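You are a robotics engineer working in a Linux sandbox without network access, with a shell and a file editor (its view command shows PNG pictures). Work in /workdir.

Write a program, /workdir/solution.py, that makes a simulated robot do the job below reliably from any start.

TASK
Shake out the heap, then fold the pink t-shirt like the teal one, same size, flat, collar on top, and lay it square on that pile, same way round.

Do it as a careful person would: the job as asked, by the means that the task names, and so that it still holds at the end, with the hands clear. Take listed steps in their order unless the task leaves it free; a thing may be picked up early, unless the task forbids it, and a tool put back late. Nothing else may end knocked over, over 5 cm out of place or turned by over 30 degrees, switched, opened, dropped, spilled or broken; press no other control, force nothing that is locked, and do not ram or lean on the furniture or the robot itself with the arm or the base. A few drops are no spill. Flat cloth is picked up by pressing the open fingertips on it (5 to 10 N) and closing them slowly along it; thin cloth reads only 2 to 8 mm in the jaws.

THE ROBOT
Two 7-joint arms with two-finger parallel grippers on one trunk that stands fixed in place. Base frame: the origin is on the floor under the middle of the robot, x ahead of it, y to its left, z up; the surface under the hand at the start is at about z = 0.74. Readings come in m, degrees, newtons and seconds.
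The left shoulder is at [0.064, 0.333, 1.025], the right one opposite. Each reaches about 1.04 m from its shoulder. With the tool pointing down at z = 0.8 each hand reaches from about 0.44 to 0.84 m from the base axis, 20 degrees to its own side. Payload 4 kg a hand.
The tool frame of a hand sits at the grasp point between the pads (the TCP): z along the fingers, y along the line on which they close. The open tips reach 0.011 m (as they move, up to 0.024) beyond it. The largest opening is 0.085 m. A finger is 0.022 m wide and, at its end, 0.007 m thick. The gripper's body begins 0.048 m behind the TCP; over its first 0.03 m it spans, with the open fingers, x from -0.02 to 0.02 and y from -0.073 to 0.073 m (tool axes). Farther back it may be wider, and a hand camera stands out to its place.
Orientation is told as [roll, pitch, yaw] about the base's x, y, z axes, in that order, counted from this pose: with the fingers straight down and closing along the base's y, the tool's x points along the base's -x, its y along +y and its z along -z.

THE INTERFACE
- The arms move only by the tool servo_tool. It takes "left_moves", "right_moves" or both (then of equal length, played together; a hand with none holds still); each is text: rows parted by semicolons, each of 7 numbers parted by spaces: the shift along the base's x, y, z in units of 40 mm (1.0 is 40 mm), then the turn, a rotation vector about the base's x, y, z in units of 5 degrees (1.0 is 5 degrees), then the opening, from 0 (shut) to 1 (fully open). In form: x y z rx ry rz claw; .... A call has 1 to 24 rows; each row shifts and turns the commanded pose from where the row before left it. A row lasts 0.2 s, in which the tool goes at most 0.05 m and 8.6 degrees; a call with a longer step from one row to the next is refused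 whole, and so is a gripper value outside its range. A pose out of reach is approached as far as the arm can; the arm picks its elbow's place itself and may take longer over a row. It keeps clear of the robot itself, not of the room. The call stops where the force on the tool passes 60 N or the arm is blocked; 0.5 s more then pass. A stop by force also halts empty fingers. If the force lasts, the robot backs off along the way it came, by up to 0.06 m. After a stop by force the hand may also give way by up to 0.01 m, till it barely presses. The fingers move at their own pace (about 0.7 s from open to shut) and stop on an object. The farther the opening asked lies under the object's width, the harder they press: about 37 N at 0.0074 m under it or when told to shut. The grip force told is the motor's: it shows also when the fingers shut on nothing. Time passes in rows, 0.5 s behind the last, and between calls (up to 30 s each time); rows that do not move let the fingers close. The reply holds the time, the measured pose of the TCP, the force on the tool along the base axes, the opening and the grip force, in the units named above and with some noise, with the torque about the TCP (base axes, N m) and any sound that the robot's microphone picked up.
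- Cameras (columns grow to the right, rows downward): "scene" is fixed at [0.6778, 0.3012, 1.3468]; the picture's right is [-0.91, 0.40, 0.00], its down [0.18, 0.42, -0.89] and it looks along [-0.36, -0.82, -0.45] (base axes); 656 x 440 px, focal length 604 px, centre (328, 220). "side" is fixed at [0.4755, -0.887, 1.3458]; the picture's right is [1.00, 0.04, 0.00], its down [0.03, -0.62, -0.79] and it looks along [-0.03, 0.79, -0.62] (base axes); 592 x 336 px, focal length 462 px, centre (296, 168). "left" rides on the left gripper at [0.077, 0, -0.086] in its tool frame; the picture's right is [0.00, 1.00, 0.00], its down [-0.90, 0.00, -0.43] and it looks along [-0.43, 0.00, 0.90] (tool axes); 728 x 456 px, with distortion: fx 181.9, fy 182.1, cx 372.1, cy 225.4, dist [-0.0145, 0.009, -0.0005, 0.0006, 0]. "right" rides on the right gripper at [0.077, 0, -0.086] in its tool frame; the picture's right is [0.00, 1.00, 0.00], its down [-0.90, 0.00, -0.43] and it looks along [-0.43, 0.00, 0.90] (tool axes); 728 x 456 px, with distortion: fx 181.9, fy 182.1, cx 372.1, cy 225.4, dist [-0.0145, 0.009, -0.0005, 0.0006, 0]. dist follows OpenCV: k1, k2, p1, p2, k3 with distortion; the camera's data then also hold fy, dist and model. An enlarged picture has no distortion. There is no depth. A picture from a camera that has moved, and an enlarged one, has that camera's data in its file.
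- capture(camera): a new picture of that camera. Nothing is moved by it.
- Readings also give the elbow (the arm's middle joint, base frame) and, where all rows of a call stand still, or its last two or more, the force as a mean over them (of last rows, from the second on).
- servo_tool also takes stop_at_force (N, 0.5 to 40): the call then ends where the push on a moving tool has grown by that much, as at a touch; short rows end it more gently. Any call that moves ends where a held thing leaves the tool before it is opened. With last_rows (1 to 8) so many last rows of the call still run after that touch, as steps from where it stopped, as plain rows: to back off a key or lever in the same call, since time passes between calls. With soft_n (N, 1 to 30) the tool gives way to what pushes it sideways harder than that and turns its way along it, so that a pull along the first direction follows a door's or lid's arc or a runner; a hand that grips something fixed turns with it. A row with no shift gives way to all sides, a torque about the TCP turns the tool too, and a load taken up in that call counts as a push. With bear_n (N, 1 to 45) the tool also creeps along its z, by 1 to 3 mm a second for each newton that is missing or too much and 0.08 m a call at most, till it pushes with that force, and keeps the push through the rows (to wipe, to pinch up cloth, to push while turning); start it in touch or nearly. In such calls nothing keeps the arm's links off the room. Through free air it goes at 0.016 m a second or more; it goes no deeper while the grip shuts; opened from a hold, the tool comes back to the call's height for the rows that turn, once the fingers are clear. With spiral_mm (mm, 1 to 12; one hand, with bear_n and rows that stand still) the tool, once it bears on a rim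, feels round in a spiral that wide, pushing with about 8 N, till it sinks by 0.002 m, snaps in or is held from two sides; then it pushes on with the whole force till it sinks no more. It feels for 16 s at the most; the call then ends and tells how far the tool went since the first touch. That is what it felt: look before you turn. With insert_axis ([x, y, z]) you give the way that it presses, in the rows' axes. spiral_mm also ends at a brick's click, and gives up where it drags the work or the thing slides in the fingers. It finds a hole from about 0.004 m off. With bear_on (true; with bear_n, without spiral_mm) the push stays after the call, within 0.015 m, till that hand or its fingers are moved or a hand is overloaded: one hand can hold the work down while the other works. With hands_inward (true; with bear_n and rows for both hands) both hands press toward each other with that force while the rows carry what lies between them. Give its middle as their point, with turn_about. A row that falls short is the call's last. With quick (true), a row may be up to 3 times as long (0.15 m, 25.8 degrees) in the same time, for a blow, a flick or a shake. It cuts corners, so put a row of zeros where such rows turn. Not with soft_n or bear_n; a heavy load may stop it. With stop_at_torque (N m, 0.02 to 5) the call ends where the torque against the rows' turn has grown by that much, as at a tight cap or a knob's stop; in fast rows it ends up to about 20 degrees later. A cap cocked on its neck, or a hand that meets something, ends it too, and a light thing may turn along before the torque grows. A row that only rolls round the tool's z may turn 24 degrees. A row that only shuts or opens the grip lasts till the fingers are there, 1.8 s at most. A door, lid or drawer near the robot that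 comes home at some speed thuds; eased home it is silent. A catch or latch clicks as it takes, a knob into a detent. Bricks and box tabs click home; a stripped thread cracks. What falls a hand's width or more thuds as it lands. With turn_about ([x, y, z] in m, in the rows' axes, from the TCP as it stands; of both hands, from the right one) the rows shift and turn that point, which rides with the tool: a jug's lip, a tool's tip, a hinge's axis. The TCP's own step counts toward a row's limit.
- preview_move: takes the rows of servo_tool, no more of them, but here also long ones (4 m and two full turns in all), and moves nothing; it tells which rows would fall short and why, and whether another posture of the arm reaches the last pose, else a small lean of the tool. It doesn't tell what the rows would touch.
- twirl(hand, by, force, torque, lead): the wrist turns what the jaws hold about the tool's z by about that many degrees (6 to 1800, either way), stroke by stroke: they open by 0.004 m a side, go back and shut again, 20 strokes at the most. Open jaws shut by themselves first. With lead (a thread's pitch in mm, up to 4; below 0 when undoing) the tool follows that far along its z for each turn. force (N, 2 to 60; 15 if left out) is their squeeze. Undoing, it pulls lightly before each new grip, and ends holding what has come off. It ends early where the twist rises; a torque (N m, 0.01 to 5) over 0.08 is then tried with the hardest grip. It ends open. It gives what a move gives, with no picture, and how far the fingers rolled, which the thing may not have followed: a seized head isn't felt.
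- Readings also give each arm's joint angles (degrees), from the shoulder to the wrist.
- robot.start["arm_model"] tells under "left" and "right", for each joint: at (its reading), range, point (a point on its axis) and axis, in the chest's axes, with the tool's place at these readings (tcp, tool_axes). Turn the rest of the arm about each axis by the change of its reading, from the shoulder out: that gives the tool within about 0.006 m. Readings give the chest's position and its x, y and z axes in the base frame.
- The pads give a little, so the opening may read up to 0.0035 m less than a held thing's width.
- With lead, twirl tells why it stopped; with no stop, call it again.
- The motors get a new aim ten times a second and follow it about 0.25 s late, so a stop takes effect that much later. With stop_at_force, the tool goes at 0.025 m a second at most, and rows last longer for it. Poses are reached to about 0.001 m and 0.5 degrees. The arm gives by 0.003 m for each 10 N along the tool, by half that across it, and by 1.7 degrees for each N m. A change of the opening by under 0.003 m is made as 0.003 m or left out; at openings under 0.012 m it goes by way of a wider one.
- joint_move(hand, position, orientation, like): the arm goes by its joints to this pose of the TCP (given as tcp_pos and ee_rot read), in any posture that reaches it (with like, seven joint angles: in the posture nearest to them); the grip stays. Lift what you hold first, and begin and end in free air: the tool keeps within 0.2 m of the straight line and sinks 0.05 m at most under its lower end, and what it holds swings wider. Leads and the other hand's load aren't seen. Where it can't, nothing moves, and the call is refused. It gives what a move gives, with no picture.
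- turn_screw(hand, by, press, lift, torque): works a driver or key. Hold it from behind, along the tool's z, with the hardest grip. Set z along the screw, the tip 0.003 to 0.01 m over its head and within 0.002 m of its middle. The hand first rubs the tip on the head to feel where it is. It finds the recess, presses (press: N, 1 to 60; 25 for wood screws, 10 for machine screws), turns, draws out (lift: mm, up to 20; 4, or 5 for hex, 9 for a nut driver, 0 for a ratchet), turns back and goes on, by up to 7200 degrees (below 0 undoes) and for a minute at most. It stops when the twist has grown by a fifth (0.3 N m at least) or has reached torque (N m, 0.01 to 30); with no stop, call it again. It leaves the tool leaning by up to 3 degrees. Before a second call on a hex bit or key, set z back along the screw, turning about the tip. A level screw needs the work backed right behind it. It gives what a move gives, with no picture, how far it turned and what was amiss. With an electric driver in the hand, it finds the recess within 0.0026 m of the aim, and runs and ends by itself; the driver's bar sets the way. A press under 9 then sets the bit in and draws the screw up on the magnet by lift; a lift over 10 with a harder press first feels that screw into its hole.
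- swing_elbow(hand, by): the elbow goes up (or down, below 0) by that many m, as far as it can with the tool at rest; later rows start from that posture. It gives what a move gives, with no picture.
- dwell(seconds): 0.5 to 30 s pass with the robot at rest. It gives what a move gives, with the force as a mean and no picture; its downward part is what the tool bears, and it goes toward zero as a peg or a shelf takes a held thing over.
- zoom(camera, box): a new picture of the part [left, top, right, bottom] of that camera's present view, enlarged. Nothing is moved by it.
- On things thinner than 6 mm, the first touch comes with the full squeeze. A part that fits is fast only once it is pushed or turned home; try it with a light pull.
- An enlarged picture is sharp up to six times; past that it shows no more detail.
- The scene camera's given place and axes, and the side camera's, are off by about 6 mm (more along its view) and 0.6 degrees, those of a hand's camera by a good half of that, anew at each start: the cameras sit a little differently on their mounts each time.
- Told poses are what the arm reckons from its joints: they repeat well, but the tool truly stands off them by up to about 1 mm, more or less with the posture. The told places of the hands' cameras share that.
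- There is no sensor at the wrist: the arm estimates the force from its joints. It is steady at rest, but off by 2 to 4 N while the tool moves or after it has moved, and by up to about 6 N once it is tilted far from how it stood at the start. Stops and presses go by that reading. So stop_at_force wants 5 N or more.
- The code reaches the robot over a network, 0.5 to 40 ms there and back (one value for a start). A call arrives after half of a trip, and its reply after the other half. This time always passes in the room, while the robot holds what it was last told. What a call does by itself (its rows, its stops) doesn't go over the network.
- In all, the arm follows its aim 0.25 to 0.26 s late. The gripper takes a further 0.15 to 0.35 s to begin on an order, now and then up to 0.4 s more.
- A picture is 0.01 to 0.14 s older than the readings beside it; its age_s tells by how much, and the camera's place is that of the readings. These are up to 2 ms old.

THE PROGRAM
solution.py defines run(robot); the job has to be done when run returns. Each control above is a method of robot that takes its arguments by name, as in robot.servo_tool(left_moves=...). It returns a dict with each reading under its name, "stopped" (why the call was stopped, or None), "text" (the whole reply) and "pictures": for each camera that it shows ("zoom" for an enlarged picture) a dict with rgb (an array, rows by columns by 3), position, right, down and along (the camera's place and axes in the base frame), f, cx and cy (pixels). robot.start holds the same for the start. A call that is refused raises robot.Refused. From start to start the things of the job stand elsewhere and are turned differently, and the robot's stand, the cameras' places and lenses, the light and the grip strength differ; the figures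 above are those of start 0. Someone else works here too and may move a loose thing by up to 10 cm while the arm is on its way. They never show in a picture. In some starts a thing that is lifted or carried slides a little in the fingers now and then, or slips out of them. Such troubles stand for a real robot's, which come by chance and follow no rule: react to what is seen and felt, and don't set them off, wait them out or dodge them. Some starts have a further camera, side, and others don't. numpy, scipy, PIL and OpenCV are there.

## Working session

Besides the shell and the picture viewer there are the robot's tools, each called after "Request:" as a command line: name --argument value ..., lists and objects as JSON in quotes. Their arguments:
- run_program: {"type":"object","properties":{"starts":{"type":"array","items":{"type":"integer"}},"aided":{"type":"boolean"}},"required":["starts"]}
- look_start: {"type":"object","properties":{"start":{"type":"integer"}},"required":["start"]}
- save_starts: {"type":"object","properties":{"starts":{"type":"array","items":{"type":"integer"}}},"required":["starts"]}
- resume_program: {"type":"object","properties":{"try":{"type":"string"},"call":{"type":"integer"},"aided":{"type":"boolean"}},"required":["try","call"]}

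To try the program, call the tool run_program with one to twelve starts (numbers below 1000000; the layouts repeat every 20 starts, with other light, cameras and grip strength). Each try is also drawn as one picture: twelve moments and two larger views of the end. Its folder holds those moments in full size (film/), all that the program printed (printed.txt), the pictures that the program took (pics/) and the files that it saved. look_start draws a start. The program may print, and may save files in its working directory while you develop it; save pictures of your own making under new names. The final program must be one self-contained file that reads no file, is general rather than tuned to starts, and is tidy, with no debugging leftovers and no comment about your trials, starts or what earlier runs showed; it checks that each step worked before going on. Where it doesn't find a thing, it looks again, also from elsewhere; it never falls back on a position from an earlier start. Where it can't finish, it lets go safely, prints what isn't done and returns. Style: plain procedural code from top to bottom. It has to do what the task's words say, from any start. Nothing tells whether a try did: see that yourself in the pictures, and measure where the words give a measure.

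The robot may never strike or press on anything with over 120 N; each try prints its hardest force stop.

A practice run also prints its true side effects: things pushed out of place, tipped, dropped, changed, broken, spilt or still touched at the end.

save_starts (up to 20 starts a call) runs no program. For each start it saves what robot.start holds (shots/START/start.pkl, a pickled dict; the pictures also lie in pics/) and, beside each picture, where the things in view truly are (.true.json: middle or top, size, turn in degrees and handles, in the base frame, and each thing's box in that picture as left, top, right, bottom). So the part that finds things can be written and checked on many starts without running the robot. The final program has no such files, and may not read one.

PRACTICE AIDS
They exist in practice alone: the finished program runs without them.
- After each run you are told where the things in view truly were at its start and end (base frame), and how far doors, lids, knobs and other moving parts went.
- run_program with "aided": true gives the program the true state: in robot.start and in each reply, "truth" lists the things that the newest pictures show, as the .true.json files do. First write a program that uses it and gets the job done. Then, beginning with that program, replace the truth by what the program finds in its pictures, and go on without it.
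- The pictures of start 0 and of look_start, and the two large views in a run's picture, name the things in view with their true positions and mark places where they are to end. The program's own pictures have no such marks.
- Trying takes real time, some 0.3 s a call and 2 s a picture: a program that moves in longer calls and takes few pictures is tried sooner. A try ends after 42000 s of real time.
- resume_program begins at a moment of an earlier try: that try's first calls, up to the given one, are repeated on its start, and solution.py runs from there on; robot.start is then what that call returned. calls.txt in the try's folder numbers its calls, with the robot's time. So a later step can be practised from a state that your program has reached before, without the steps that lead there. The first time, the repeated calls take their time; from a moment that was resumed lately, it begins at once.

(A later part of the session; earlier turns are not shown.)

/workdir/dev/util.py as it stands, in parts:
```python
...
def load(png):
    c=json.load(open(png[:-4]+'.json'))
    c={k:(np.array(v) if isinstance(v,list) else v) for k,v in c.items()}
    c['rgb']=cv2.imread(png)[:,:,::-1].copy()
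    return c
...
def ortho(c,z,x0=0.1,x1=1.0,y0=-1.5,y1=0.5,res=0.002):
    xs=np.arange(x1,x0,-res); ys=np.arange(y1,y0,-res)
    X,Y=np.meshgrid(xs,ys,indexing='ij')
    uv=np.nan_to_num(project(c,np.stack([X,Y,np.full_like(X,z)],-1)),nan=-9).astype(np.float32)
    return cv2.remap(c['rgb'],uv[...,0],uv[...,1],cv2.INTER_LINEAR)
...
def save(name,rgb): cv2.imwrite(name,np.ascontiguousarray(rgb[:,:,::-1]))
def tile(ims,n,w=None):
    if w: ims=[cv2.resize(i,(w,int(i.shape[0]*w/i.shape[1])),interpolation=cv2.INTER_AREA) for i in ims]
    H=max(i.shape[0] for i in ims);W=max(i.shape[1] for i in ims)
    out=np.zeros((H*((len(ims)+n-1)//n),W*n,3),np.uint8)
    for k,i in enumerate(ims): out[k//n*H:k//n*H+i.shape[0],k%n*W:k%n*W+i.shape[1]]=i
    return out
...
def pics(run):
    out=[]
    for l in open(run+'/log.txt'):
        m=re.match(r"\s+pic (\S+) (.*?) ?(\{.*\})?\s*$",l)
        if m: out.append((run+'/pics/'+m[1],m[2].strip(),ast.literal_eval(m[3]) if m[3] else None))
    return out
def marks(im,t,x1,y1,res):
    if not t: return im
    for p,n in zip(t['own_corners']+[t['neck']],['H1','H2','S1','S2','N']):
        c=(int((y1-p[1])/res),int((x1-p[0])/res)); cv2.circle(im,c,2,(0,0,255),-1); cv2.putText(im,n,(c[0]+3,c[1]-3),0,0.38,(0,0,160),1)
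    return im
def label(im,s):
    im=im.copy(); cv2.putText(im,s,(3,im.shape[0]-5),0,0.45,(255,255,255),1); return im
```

View /workdir/view/a.png

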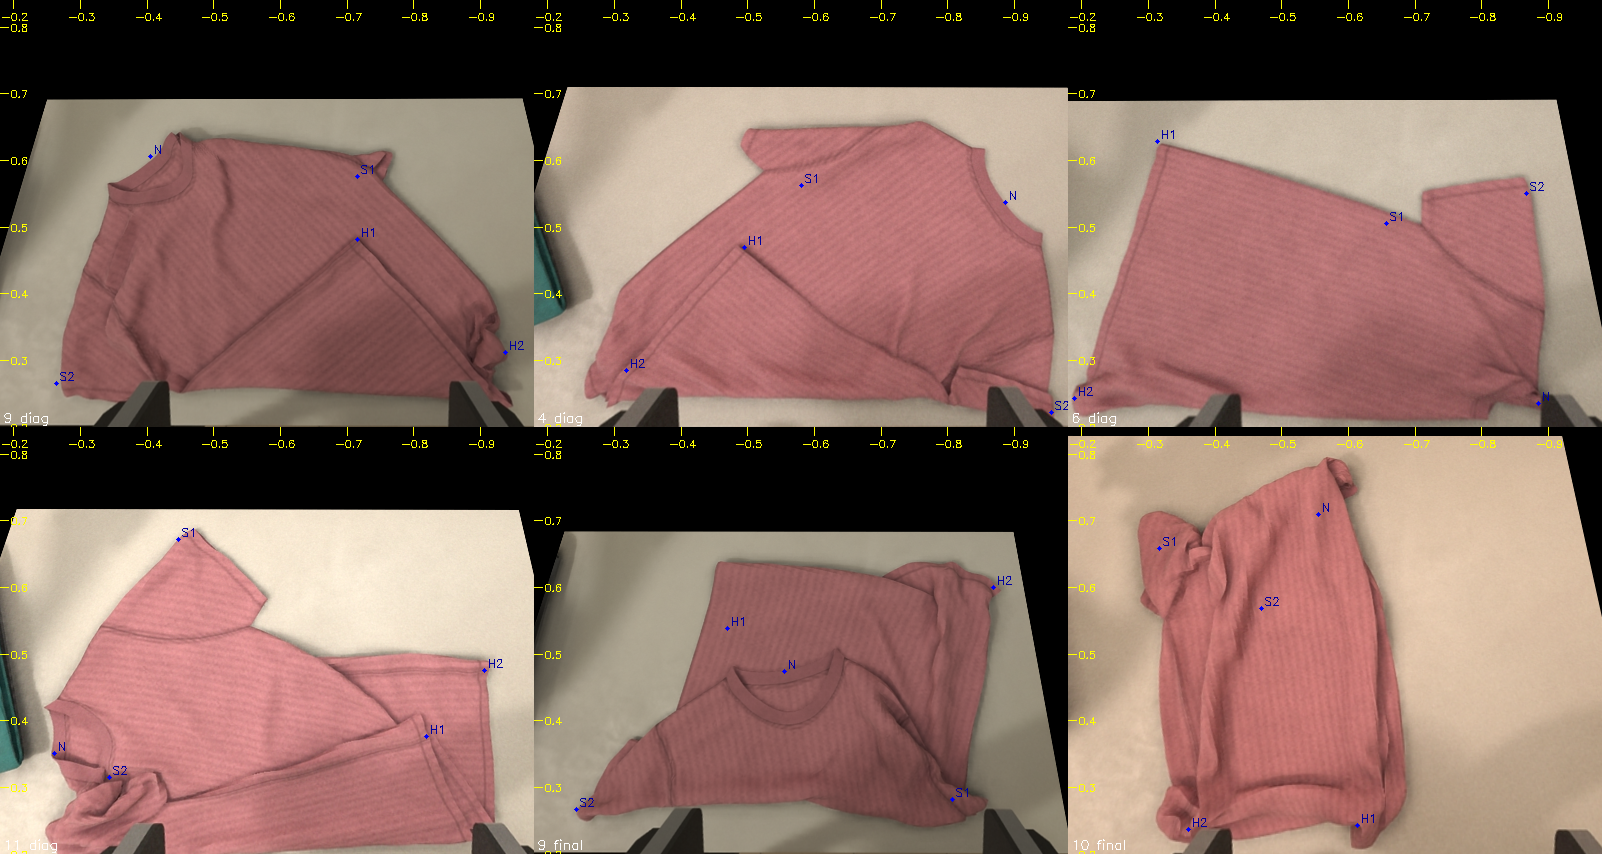

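```bash
cd /workdir/dev; python3 -c "
from util import *
ims=[]
for s in [0,2,3,4,5,6,7,8,9,10,11]:
    L=pics(f'../runs/005_start{s}')
    f,_,t=[p for p in L if p[1]=='hang' and 'left' in p[0]][1]
    ims.append(label(load(f)['rgb'][0:260,380:700],f'{s}'))
    f,_,t=[p for p in L if p[1]=='tip2' and 'left' in p[0]][0]
    im=ortho(load(f),0.746,0.28,0.67,-0.73,-0.25,0.0015); ims.append(label(marks(im,t,0.67,-0.25,0.0015),f'{s} tip'))
save('../view/a.png',tile(ims,6,260))
"; cd ../runs; for s in 0 8 10; do echo == $s; grep -B1 -A3 -E "stopped|MISSED|SHORT|left the" 005_start$s/log.txt | grep -v pic | cut -c1-230 | head -24; done
```

```text
== 0
     r:[0.5267, -0.7587, 0.7678] [-0.3, 0.4, 81.4] F[-2.3, 1.6, 10.6] w0.0039 g36.9 q[-28, 62, 34, 62, -34, 64, -37]
     SHORT right 0.010 0.5 []
[lift 10r] real 173 sim 45.8 (+3.5)  
     r:[0.5205, -0.4206, 1.7194] [178.4, 87.2, -21.5] F[1.3, 0.9, -2.7] w0.0036 g36.9 q[8, -1, 3, 36, 30, 56, -16]
--
     l:[0.4466, -0.3161, 0.7934] [-0.2, 10.5, 97.1] F[1.1, -1.3, 3.2] w0.0515 g0.5 q[53, 71, -17, 33, 13, 68, 22]
     SHORT left 0.007 0.5 []
[P2 down 2r] real 125 sim 59.4 (+1.7)  
     l:[0.4453, -0.3164, 0.7699] [0.2, 10.5, 96.9] F[-0.8, 1.5, 10.1] w0.0512 g2.3 q[53, 73, -17, 34, 13, 66, 22]
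     SHORT left 0.010 0.6 []
[P2 shut 1r] real 330 sim 61.7 (+2.3)  
     l:[0.4447, -0.3181, 0.7729] [0.1, 11.0, 97.0] F[-4.2, 0.6, 14.1] w0.0104 g34.1 q[53, 72, -17, 34, 13, 65, 22]
     SHORT left 0.013 1.0 []
[spread 7r] real 288 sim 64.3 (+2.6)  
     l:[0.4204, -0.229, 1.399] [-0.2, 59.7, 122.0] F[0.9, -3.0, -2.3] w0.0095 g32.5 q[47, 16, -15, 51, 7, 54, -3] 
--
     r:[0.2691, -0.8239, 0.7899] [-0.1, 10.0, 112.6] F[0.1, 5.5, -1.3] w0.0036 g36.6 q[77, -57, 122, 100, 66, 51, -50]
     SHORT left 0.006 0.6 []
[open 1r] real 158 sim 71.7 (+2.3)  
     l:[0.2703, -0.2287, 0.7892] [-0.1, 10.0, 110.3] F[0.5, -0.6, 0.4] w0.0512 g0.1 q[63, 49, -11, 84, 14, 38, -10] 
--
     r:[0.2749, -0.2976, 0.8684] [-4.0, 5.7, 170.2] F[-26.7, -46.2, -0.9] w0.0507 g0.0 q[133, -2, 133, 148, -3, 24, -7]
     SHORT left 0.090 9.8 ['left hand out of reach, approached as far as the arm can: row 5 (row 5: the arm would meet the other arm; short by 0.019 m and 3.0 degrees)', 'right hand out of reach, approached as far as the arm can: 
     SHORT right 0.099 11.3 ['left hand out of reach, approached as far as the arm can: row 5 (row 5: the arm would meet the other arm; short by 0.019 m and 3.0 degrees)', 'right hand out of reach, approached as far as the arm can
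== 8
     r:[0.514, -0.7424, 0.7662] [0.1, -0.3, 69.6] F[-1.0, 1.0, 13.7] w0.0511 g2.8 q[-18, 68, 58, 68, -56, 72, -36]
     SHORT right 0.008 0.4 []
[P1 shut 1r] real 255 sim 43.3 (+3.8)  
     r:[0.5139, -0.7449, 0.7704] [-0.6, -0.2, 69.7] F[-1.4, -0.6, 16.7] w0.0087 g36.6 q[-18, 67, 58, 69, -56, 72, -36]
     SHORT right 0.012 0.6 []
[lift 10r] real 224 sim 46.8 (+3.5)  
     r:[0.5192, -0.4203, 1.7209] [-179.4, 87.2, -19.8] F[0.5, -0.4, -8.3] w0.0076 g34.7 q[41, -2, 32, 36, 36, 58, -18]
--
     l:[0.5494, 0.0002, 1.0803] [0.4, 50.1, 145.6] F[1.4, -0.9, 1.9] w0.0851 g0.2 q[25, 12, -10, 109, 7, 10, -5]
     SHORT right 0.392 35.2 ['right hand out of reach, approached as far as the arm can: row 7 (row 7: joint 6 at its end (1 is at the shoulder); short by 0.033 m and 8.0 degrees)']
     SHORT left 0.314 31.7 ['right hand out of reach, approached as far as the arm can: row 7 (row 7: joint 6 at its end (1 is at the shoulder); short by 0.033 m and 8.0 degrees)']
P2 [ 0.363 -0.346] [ 0.079 -0.997]
--
     l:[0.363, -0.3502, 0.7797] [-0.6, 8.9, 94.3] F[0.8, -2.0, 0.9] w0.0511 g0.0 q[61, 71, -17, 35, 14, 67, 16]
     SHORT left 0.008 0.6 []
[P2 down 2r] real 54 sim 60.5 (+1.0)  
     l:[0.3631, -0.35, 0.7627] [-0.3, 9.0, 94.2] F[-2.7, 5.5, 13.7] w0.0521 g2.7 q[60, 72, -17, 35, 14, 65, 16]
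[P2 shut 1r] real 124 sim 62.0 (+1.5) stopped in row 1 (left hand): the held thing left the tool; the commanded pose is now the measured one 
     l:[0.3631, -0.3532, 0.766] [-0.4, 9.1, 94.1] F[0.4, 0.0, 0.1] w0.0 g30.0 q[61, 72, -16, 34, 14, 66, 16]
     SHORT left 0.006 0.5 ['stopped in row 1 (left hand): the held thing left the tool; the commanded pose is now the measured one']
MISSED ['left']
[again 2r] real 250 sim 64.8 (+2.8)  
     l:[0.3647, -0.3556, 0.7985] [-0.1, 9.2, 94.6] F[0.7, -0.9, -0.2] w0.0768 g0.0 q[61, 71, -17, 31, 14, 70, 16]
     SHORT left 0.007 0.2 []
== 10
     r:[0.571, -0.8202, 0.7676] [-0.4, 2.4, 84.2] F[-1.8, 0.6, 10.7] w0.004 g6.0 q[-36, 72, 28, 36, -26, 74, -44]
     SHORT right 0.009 0.6 []
[lift 10r] real 167 sim 49.4 (+3.9)  
     r:[0.5222, -0.4204, 1.7181] [177.5, 86.9, -22.3] F[0.9, -0.2, -0.3] w0.0029 g3.3 q[-1, -1, -5, 37, 29, 55, -16]
--
     l:[0.4187, -0.3388, 0.7664] [0.3, 11.3, 116.7] F[-0.6, -2.5, 4.3] w0.0516 g1.4 q[59, 71, -9, 36, 9, 62, -1]
     SHORT left 0.006 0.4 []
[P2 shut 1r] real 154 sim 59.5 (+2.9)  
     l:[0.4194, -0.3402, 0.7697] [0.1, 11.9, 116.7] F[-0.7, -0.1, 6.8] w0.0044 g23.4 q[59, 71, -9, 37, 9, 61, -1]
     SHORT left 0.010 0.9 []
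[spread 7r] real 107 sim 61.7 (+2.2)  
     l:[0.4197, -0.2399, 1.4002] [-0.3, 59.9, 121.5] F[0.3, -7.9, -2.9] w0.004 g23.9 q[50, 17, -12, 49, 6, 54, -2] 
     r:[0.4225, -0.8617, 1.3985] [-0.6, 59.9, 123.9] F[0.4, 4.2, 1.4] w0.0032 g3.8 q[-36, 12, 28, 58, -13, 53, 7]
[stretch 2r] real 53 sim 62.9 (+1.2) stopped in row 2 (right hand): the held thing left the tool; the commanded pose is now the measured one 
     r:[0.422, -0.9131, 1.3979] [0.2, 60.1, 124.1] F[0.3, 0.2, 0.0] w0.0016 g0.0 q[-44, 18, 28, 49, -21, 55, 12] 
     l:[0.4211, -0.2388, 1.3997] [-0.3, 59.9, 121.7] F[1.3, -3.8, -2.2] w0.004 g23.6 q[50, 17, -12, 50, 6, 54, -2]
--
     r:[0.3052, -0.2528, 0.7648] [0.5, 0.3, 170.4] F[1.0, -2.9, 13.3] w0.0536 g4.0 q[17, 31, -2, 142, 10, 8, -38]
     SHORT left 0.011 0.5 []
     SHORT right 0.006 0.6 []
[pair shut 1r] real 556 sim 85.2 (+5.5)  
     l:[0.5684, -0.2136, 0.7733] [-0.1, 11.6, 89.9] F[-2.3, 0.0, 13.4] w0.0068 g11.9 q[40, 72, -13, 34, 4, 66, 45] 
     r:[0.3062, -0.2516, 0.7693] [0.1, 0.9, 170.2] F[0.0, 0.2, 26.3] w0.01 g21.4 q[17, 30, -2, 142, 10, 8, -38]
     SHORT left 0.014 0.6 []
```

View /workdir/view/a.png

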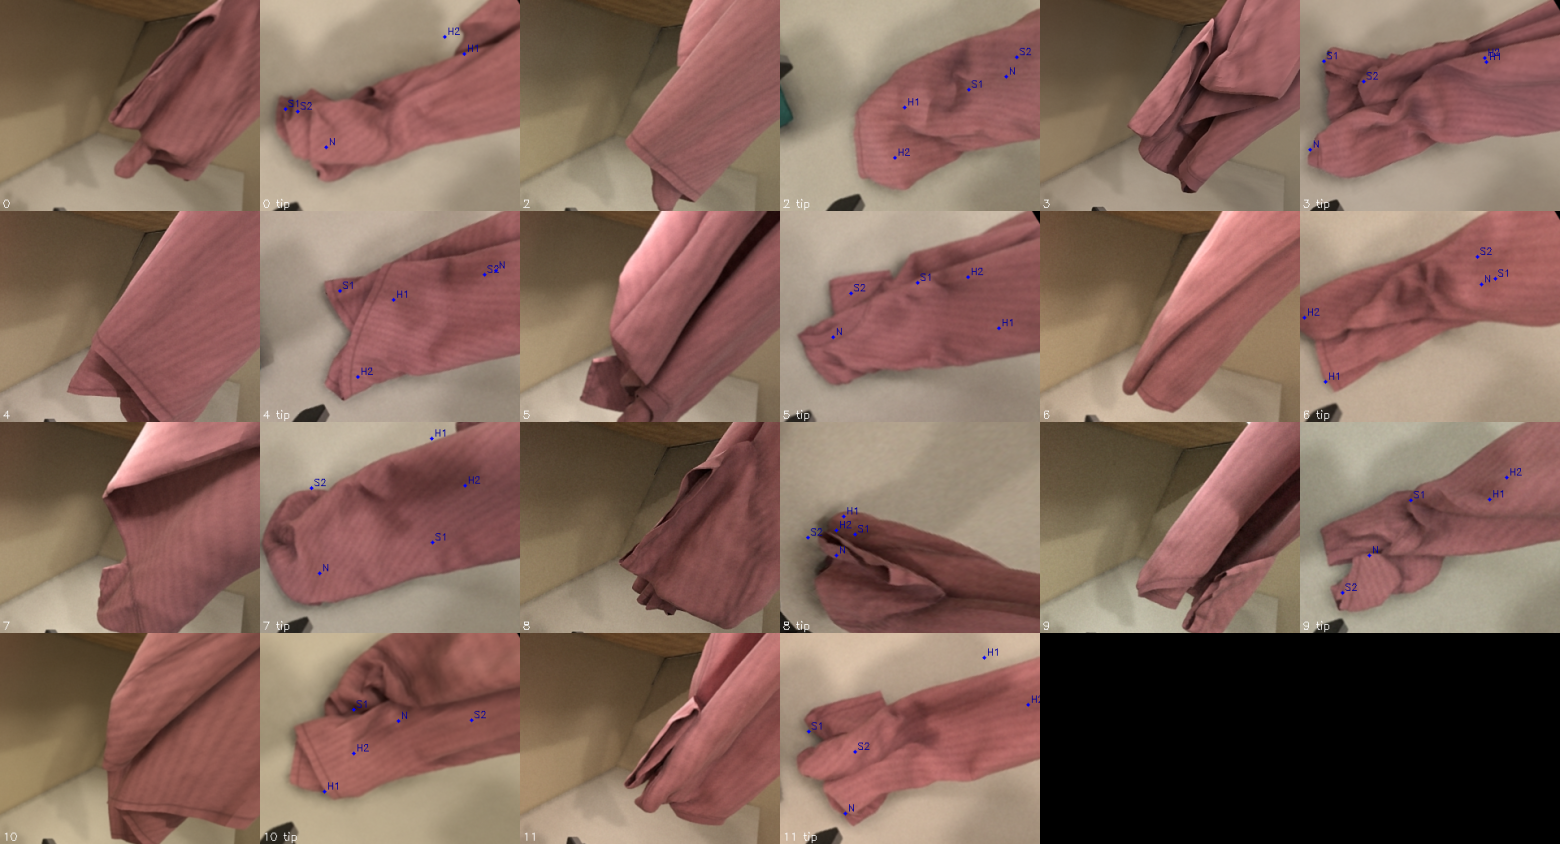

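```bash
cd /workdir; ls; ls dev runs; cat dev/lib1.py; cat dev/util.py
```

```text
dev
pics
runs
shots
solution.py
start0
view
dev:
__pycache__
kin.py
lib0.py
lib1.py
mock0.py
util.py

runs:
002_start0
003_start0
003_start1
003_start3
003_start4
004_start0
004_start1
005_start0
005_start1
005_start10
005_start11
005_start2
005_start3
005_start4
005_start5
005_start6
005_start7
005_start8
005_start9
import numpy as np, time, os, sys, cv2, json
from scipy.spatial.transform import Rotation as Rot
cv2.setNumThreads(1)
np.set_printoptions(precision=3,suppress=True,linewidth=200)
R0=np.diag([-1.,1.,-1.])
SH={'left':np.array([0.064,0.333,1.025]),'right':np.array([0.064,-0.333,1.025])}
S={'cmd':{},'grip':{'left':1,'right':1}}
def runid():
    return int(os.path.basename(os.getcwd()).split('start')[-1].split('_')[0])
def rot(az,tilt,roll=0):
    return Rot.from_euler('ZYZ',[az+180,tilt,roll],degrees=True)
def init(robot):
    S['robot']=robot; S['r']=dict(robot.start); S['t0']=time.time(); S['last']=time.time(); print('begin',time.strftime('%X'),os.getcwd())
def log(*a):
    print(*a,file=open('log.txt','a'))
def upd(r,tag='',show=('left','right')):
    t0=S['r'].get('time',0)
    S['r'].update(r); r=S['r']
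    now=time.time()
    log(f"[{tag}] real {now-S['last']:.0f} sim {r['time']:.1f} (+{r['time']-t0:.1f})",r['stopped'] or '',*[f"\n     {h[0]}:{r[h+'_tcp_pos']} {r[h+'_ee_rot']} F{r[h+'_ft_force']} w{r[h+'_grip_width']} g{r[h+'_gripper_force']} q{np.round(r[h+'_joint angles']).astype(int).tolist()}" for h in show])
    S['last']=now
    return r
def tcp(h): return np.array(S['r'][h+'_tcp_pos'])
def ori(h): return Rot.from_euler('xyz',S['r'][h+'_ee_rot'],degrees=True)
def width(h): return S['r'][h+'_grip_width']
def truth():
    t=S['r'].get('truth')
    if t is None: return None
    for x in (t['things'] if isinstance(t,dict) else t):
        if 'pink' in x['name']: S['tr']=x; return x
def W(p=None,az=None,tilt=None,roll=None,g=None,n=1):
    return dict(p=p,az=az,tilt=tilt,roll=roll,g=g,n=n)
def wrist(h,c): return np.linalg.norm(c[:3]-0.3095*dirv(c[3],c[4])-SH[h])
def safe(h,c):
    c=c.copy()
    if c[2]>1.25: c[0]=min(c[0],np.interp(c[2],[1.25,1.29],[0.8,0.59]))
    while wrist(h,c)>0.716 and c[2]>0.83:
        d=c.copy(); d[4]+=1; d[3]+=np.clip(azim(h,c)-c[3],-1,1)
        if wrist(h,d)>wrist(h,c)-2e-4: break
        c=d
    return c
def go(ways,step=0.048,tag='',**kw):
    """ways: {hand:[W,...]} equal length lists"""
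    quick=step>0.05; ang=min(24,step*170)
    if quick: kw['quick']=True
    seq={h:[] for h in ways}
    cur={h:S['cmd'][h].copy() for h in ways}
    for i in range(len(next(iter(ways.values())))):
        n=1;nx={}
        for h,w in ways.items():
            w=w[i]; c=cur[h].copy()
            if w['p'] is not None: c[:3]=w['p']
            for k,key in ((3,'az'),(4,'tilt'),(5,'roll'),(6,'g')):
                if w[key] is not None: c[k]=w[key]
            nx[h]=c; d=c-cur[h]
            n=max(n,int(np.ceil(np.linalg.norm(d[:3])/step)),int(np.ceil(np.hypot(abs(d[3])+abs(d[5]),d[4])/ang)),w['n'])
        for h in ways:
            for k in range(1,n+1): seq[h].append(safe(h,cur[h]+(nx[h]-cur[h])*k/n))
            cur[h]=nx[h]
    N=len(next(iter(seq.values())))
    for i in range(0,N,24):
        args={}
        for h,v in seq.items():
            p,R=S['cmd'][h][:3],rot(*S['cmd'][h][3:6])
            if np.linalg.norm(tcp(h)-p)>0.03 or (ori(h)*R.inv()).magnitude()>0.15 or S.get('resync'+h): p,R=tcp(h),ori(h)
            rows=[]
            for c in v[i:i+24]:
                dp=c[:3]-p; dr=(rot(*c[3:6])*R.inv()).as_rotvec(degrees=True)
                lim=3 if quick else 1
                dp*=min(1,0.0498*lim/max(np.linalg.norm(dp),1e-9)); dr*=min(1,8.55*lim/max(np.linalg.norm(dr),1e-9))
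                rows.append(' '.join(f'{x:.4f}' for x in [*(dp/0.04),*(dr/5),c[6]])); p=p+dp; R=Rot.from_rotvec(dr,degrees=True)*R
            args[h+'_moves']=';'.join(rows); S['cmd'][h]=c.copy()
        r=upd(S['robot'].servo_tool(**args,**kw),f'{tag} {len(rows)}r',list(ways))
        for h in ways:
            S['resync'+h]=bool(r['stopped']) or 'bear_n' in kw or 'out of reach' in r['text']
            e=np.linalg.norm(tcp(h)-S['cmd'][h][:3]); a=np.degrees((ori(h)*rot(*S['cmd'][h][3:6]).inv()).magnitude())
            if e>0.006 or a>2.5: log(f'     SHORT {h} {e:.3f} {a:.1f}', [l for l in r['text'].split('\n') if not l.startswith(('left_','right_','chest','time','left joints','right joints'))])
            if S['resync'+h]: S['cmd'][h][:3]=tcp(h)
        if r['stopped']: break
    return r
def jmove(h,p,az,tilt,roll=0,like=None):
    e=rot(az,tilt,roll).as_euler('xyz',degrees=True)
    r=upd(S['robot'].joint_move(hand=h,position=[float(v) for v in p],orientation=[float(v) for v in e],**({'like':[float(v) for v in like]} if like is not None else {})),'jmove',[h])
    S['cmd'][h]=np.array([*p,az,tilt,roll,S['cmd'][h][6] if h in S['cmd'] else 1],float)
    return r
def cap(c,box=None,tag=''):
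    r=S['robot'].capture(camera=c) if box is None else S['robot'].zoom(camera=c,box=[int(v) for v in box])
    if 'truth' in r: S['r']['truth']=r['truth']
    t=truth()
    n=sorted(os.listdir('pics'))[-1]
    log('   pic',n,tag,{k:t[k] for k in('own_corners','neck','lies_open') if k in t} if t else '')
    return r['pictures'][c if box is None else 'zoom']
def dwell(s): return upd(S['robot'].dwell(seconds=s),'dwell')
def azim(h,p): return np.degrees(np.arctan2(p[1]-SH[h][1],p[0]-SH[h][0]))
def dirv(az,tilt):
    a,t=np.radians([az,tilt]); return np.array([np.cos(a)*np.sin(t),np.sin(a)*np.sin(t),-np.cos(t)])
def need_tilt(h,p,lo=0,rmax=0.70):
    az=azim(h,p)
    for t in range(int(lo),150):
        if np.linalg.norm(np.array(p)-0.3095*dirv(az,t)-SH[h])<rmax: return t
    return 90
def A(h,p,lo=0,g=None,n=1,roll=None):
    return W(p,azim(h,p),need_tilt(h,p,lo),roll,g,n)

TABLE=0.74
def project(c,P):
    d=np.asarray(P,float)-c['position']
    z=d@c['along']; z=np.where(z>1e-3,z,np.nan)
    x=d@c['right']/z; y=d@c['down']/z
    if c.get('dist') is not None:
        k1,k2,p1,p2,k3=c['dist']; r2=x*x+y*y; r2=np.where(r2>7,np.nan,r2)
        s=1+k1*r2+k2*r2*r2+k3*r2**3
        x,y=x*s+2*p1*x*y+p2*(r2+2*x*x), y*s+p1*(r2+2*y*y)+2*p2*x*y
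    return np.stack([c['f']*x+c['cx'],c.get('fy',c['f'])*y+c['cy']],-1)
def sample(c,im,P):
    uv=np.nan_to_num(project(c,P),nan=-9).astype(np.float32)
    return cv2.remap(im,uv[...,0],uv[...,1],cv2.INTER_LINEAR)
def pink(rgb):
    f=cv2.GaussianBlur(rgb,(0,0),0.8).astype(np.float32)+4
    rg=np.log(f[...,0]/f[...,1]); gb=np.log(f[...,1]/f[...,2])
    return ((rg-1.0*gb>0.2)&(rg>0.25)&(gb<0.3)&(rg<1.0)&(f[...,0]>35)).astype(np.uint8)*255
def teal(rgb):
    f=cv2.GaussianBlur(rgb,(0,0),0.8).astype(np.float32)+4
    return ((np.log(f[...,1]/f[...,0])>0.2)&(f[...,1]>25)).astype(np.uint8)*255
def biggest(m):
    n,l,st,_=cv2.connectedComponentsWithStats((m>127).astype(np.uint8))
    if n<2: return np.zeros(m.shape,bool)
    return l==1+np.argmax(st[1:,4])
def plane(z,res=0.004,x0=0.1,x1=1.02,y0=-1.5,y1=0.3):
    X,Y=np.meshgrid(np.arange(x1,x0,-res),np.arange(y1,y0,-res),indexing='ij')
    return np.stack([X,Y,np.full_like(X,z)],-1)
def hang_low(c,p):
    """lowest point of cloth hanging from p"""
    d=p[:2]-c['position'][:2]; d/=np.linalg.norm(d); s=np.array([-d[1],d[0],0])
    U,Z=np.meshgrid(np.arange(-.25,.25,.004),np.arange(p[2],0.74,-0.004))
    P=np.array([p[0],p[1],0])+U[...,None]*s+Z[...,None]*np.array([0,0,1.])
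    m=biggest(sample(c,pink(c['rgb']),P))
    if m.sum()<50: return None
    q=P[m]; return q[q[:,2]<q[:,2].min()+0.01].mean(0)
def reach(g): return np.interp(g,[0,.25,.5,.75,1],[.024,.0239,.0222,.0179,.0107])
def touch_z(g,tilt): return TABLE+reach(g)*np.cos(np.radians(tilt))+0.011*np.sin(np.radians(tilt))
def aim(h,p,az=None,lo=0,rmax=0.70):
    r=azim(h,p)
    if az is None: az=r
    for a in np.linspace(az,r,13):
        for t in range(int(lo),125 if p[2]>0.9 else 62):
            if np.linalg.norm(np.array(p)-0.3095*dirv(a,t)-SH[h])<rmax:
                if t<=12 or abs(a-r)<=(35 if t<30 else 15): return a,t
                break
    if rmax<0.725: return aim(h,p,az,lo,rmax+0.01)
    return r,(90 if p[2]>0.9 else 62)
def A(h,p,az=None,lo=0,g=None,n=1):
    a,t=aim(h,p,az,lo); return W(p,a,t,0,g,n)
def pinch(T,g0=0.6,press=0.002,rows=2,over=0.05,tag=''):
    """T: {hand:(xy,az)}"""
    down={}
    for h,(xy,az) in T.items():
        a,t=aim(h,[*xy,0.77],az)
        p=np.array([*xy,0.0])-np.array([*((0.024*dirv(a,t))[:2]),0])+0.011*np.cos(np.radians(t))*np.array([*dirv(a,90)[:2],0])*(t>3)
        p[2]=touch_z(g0,t); down[h]=(p,a,t)
    go({h:[W(p+[0,0,over+0.04],a,t,0,g0),W(p+[0,0,0.025],a,t,0,g0)] for h,(p,a,t) in down.items()},step=0.12,tag=tag+' over')
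    go({h:[W(p-[0,0,press],n=2)] for h,(p,a,t) in down.items()},tag=tag+' down')
    go({h:[W(g=0,n=rows)] for h in T},tag=tag+' shut')
    miss=[h for h in T if width(h)<0.0008]
    if miss:
        log('MISSED',miss)
        for h in miss: cap(h,tag='missed')
        go({h:[W(down[h][0]+[0,0,0.03]),W(g=0.9)] for h in miss},tag='again')
        go({h:[W([*down[h][0][:2],touch_z(0.9,down[h][2])-0.003],n=2)] for h in miss},tag='again down')
        go({h:[W([*down[h][0][:2],touch_z(g,down[h][2])-0.004],g=g) for g in(.75,.6,.4,.2,0)] for h in miss},tag='again shut')
import numpy as np, cv2, json, pickle, glob
def load(png):
    c=json.load(open(png[:-4]+'.json'))
    c={k:(np.array(v) if isinstance(v,list) else v) for k,v in c.items()}
    c['rgb']=cv2.imread(png)[:,:,::-1].copy()
    return c
def project(c,P):
    P=np.asarray(P,float); d=P-np.asarray(c['position'])
    z=d@np.asarray(c['along']); z=np.where(z>1e-3,z,np.nan)
    x=d@np.asarray(c['right'])/z; y=d@np.asarray(c['down'])/z
    if 'dist' in c and c['dist'] is not None:
        k1,k2,p1,p2,k3=c['dist']; r2=x*x+y*y; r2=np.where(r2>7,np.nan,r2)
        s=1+k1*r2+k2*r2*r2+k3*r2**3
        x,y=x*s+2*p1*x*y+p2*(r2+2*x*x), y*s+p1*(r2+2*y*y)+2*p2*x*y
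    return np.stack([c['f']*x+c['cx'],c.get('fy',c['f'])*y+c['cy']],-1)
def ortho(c,z,x0=0.1,x1=1.0,y0=-1.5,y1=0.5,res=0.002):
    xs=np.arange(x1,x0,-res); ys=np.arange(y1,y0,-res)
    X,Y=np.meshgrid(xs,ys,indexing='ij')
    uv=np.nan_to_num(project(c,np.stack([X,Y,np.full_like(X,z)],-1)),nan=-9).astype(np.float32)
    return cv2.remap(c['rgb'],uv[...,0],uv[...,1],cv2.INTER_LINEAR)
def grid(im,x1=1.0,y1=0.5,res=0.002,step=0.1):
    im=im.copy()
    for x in np.arange(np.floor(x1/step)*step,x1-im.shape[0]*res,-step):
        r=int(round((x1-x)/res)); cv2.line(im,(0,r),(8,r),(255,255,0),1); cv2.putText(im,f'{x:.1f}',(10,r+4),0,0.35,(255,255,0),1)
    for y in np.arange(np.floor(y1/step)*step,y1-im.shape[1]*res,-step):
        r=int(round((y1-y)/res)); cv2.line(im,(r,0),(r,8),(255,255,0),1); cv2.putText(im,f'{y:.1f}',(r-12,20),0,0.35,(255,255,0),1)
    return im
def save(name,rgb): cv2.imwrite(name,np.ascontiguousarray(rgb[:,:,::-1]))
def tile(ims,n,w=None):
    if w: ims=[cv2.resize(i,(w,int(i.shape[0]*w/i.shape[1])),interpolation=cv2.INTER_AREA) for i in ims]
    H=max(i.shape[0] for i in ims);W=max(i.shape[1] for i in ims)
    out=np.zeros((H*((len(ims)+n-1)//n),W*n,3),np.uint8)
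    for k,i in enumerate(ims): out[k//n*H:k//n*H+i.shape[0],k%n*W:k%n*W+i.shape[1]]=i
    return out
import re,ast,os
def pics(run):
    out=[]
    for l in open(run+'/log.txt'):
        m=re.match(r"\s+pic (\S+) (.*?) ?(\{.*\})?\s*$",l)
        if m: out.append((run+'/pics/'+m[1],m[2].strip(),ast.literal_eval(m[3]) if m[3] else None))
    return out
def marks(im,t,x1,y1,res):
    if not t: return im
    for p,n in zip(t['own_corners']+[t['neck']],['H1','H2','S1','S2','N']):
        c=(int((y1-p[1])/res),int((x1-p[0])/res)); cv2.circle(im,c,2,(0,0,255),-1); cv2.putText(im,n,(c[0]+3,c[1]-3),0,0.38,(0,0,160),1)
    return im
def label(im,s):
    im=im.copy(); cv2.putText(im,s,(3,im.shape[0]-5),0,0.45,(255,255,255),1); return im
```

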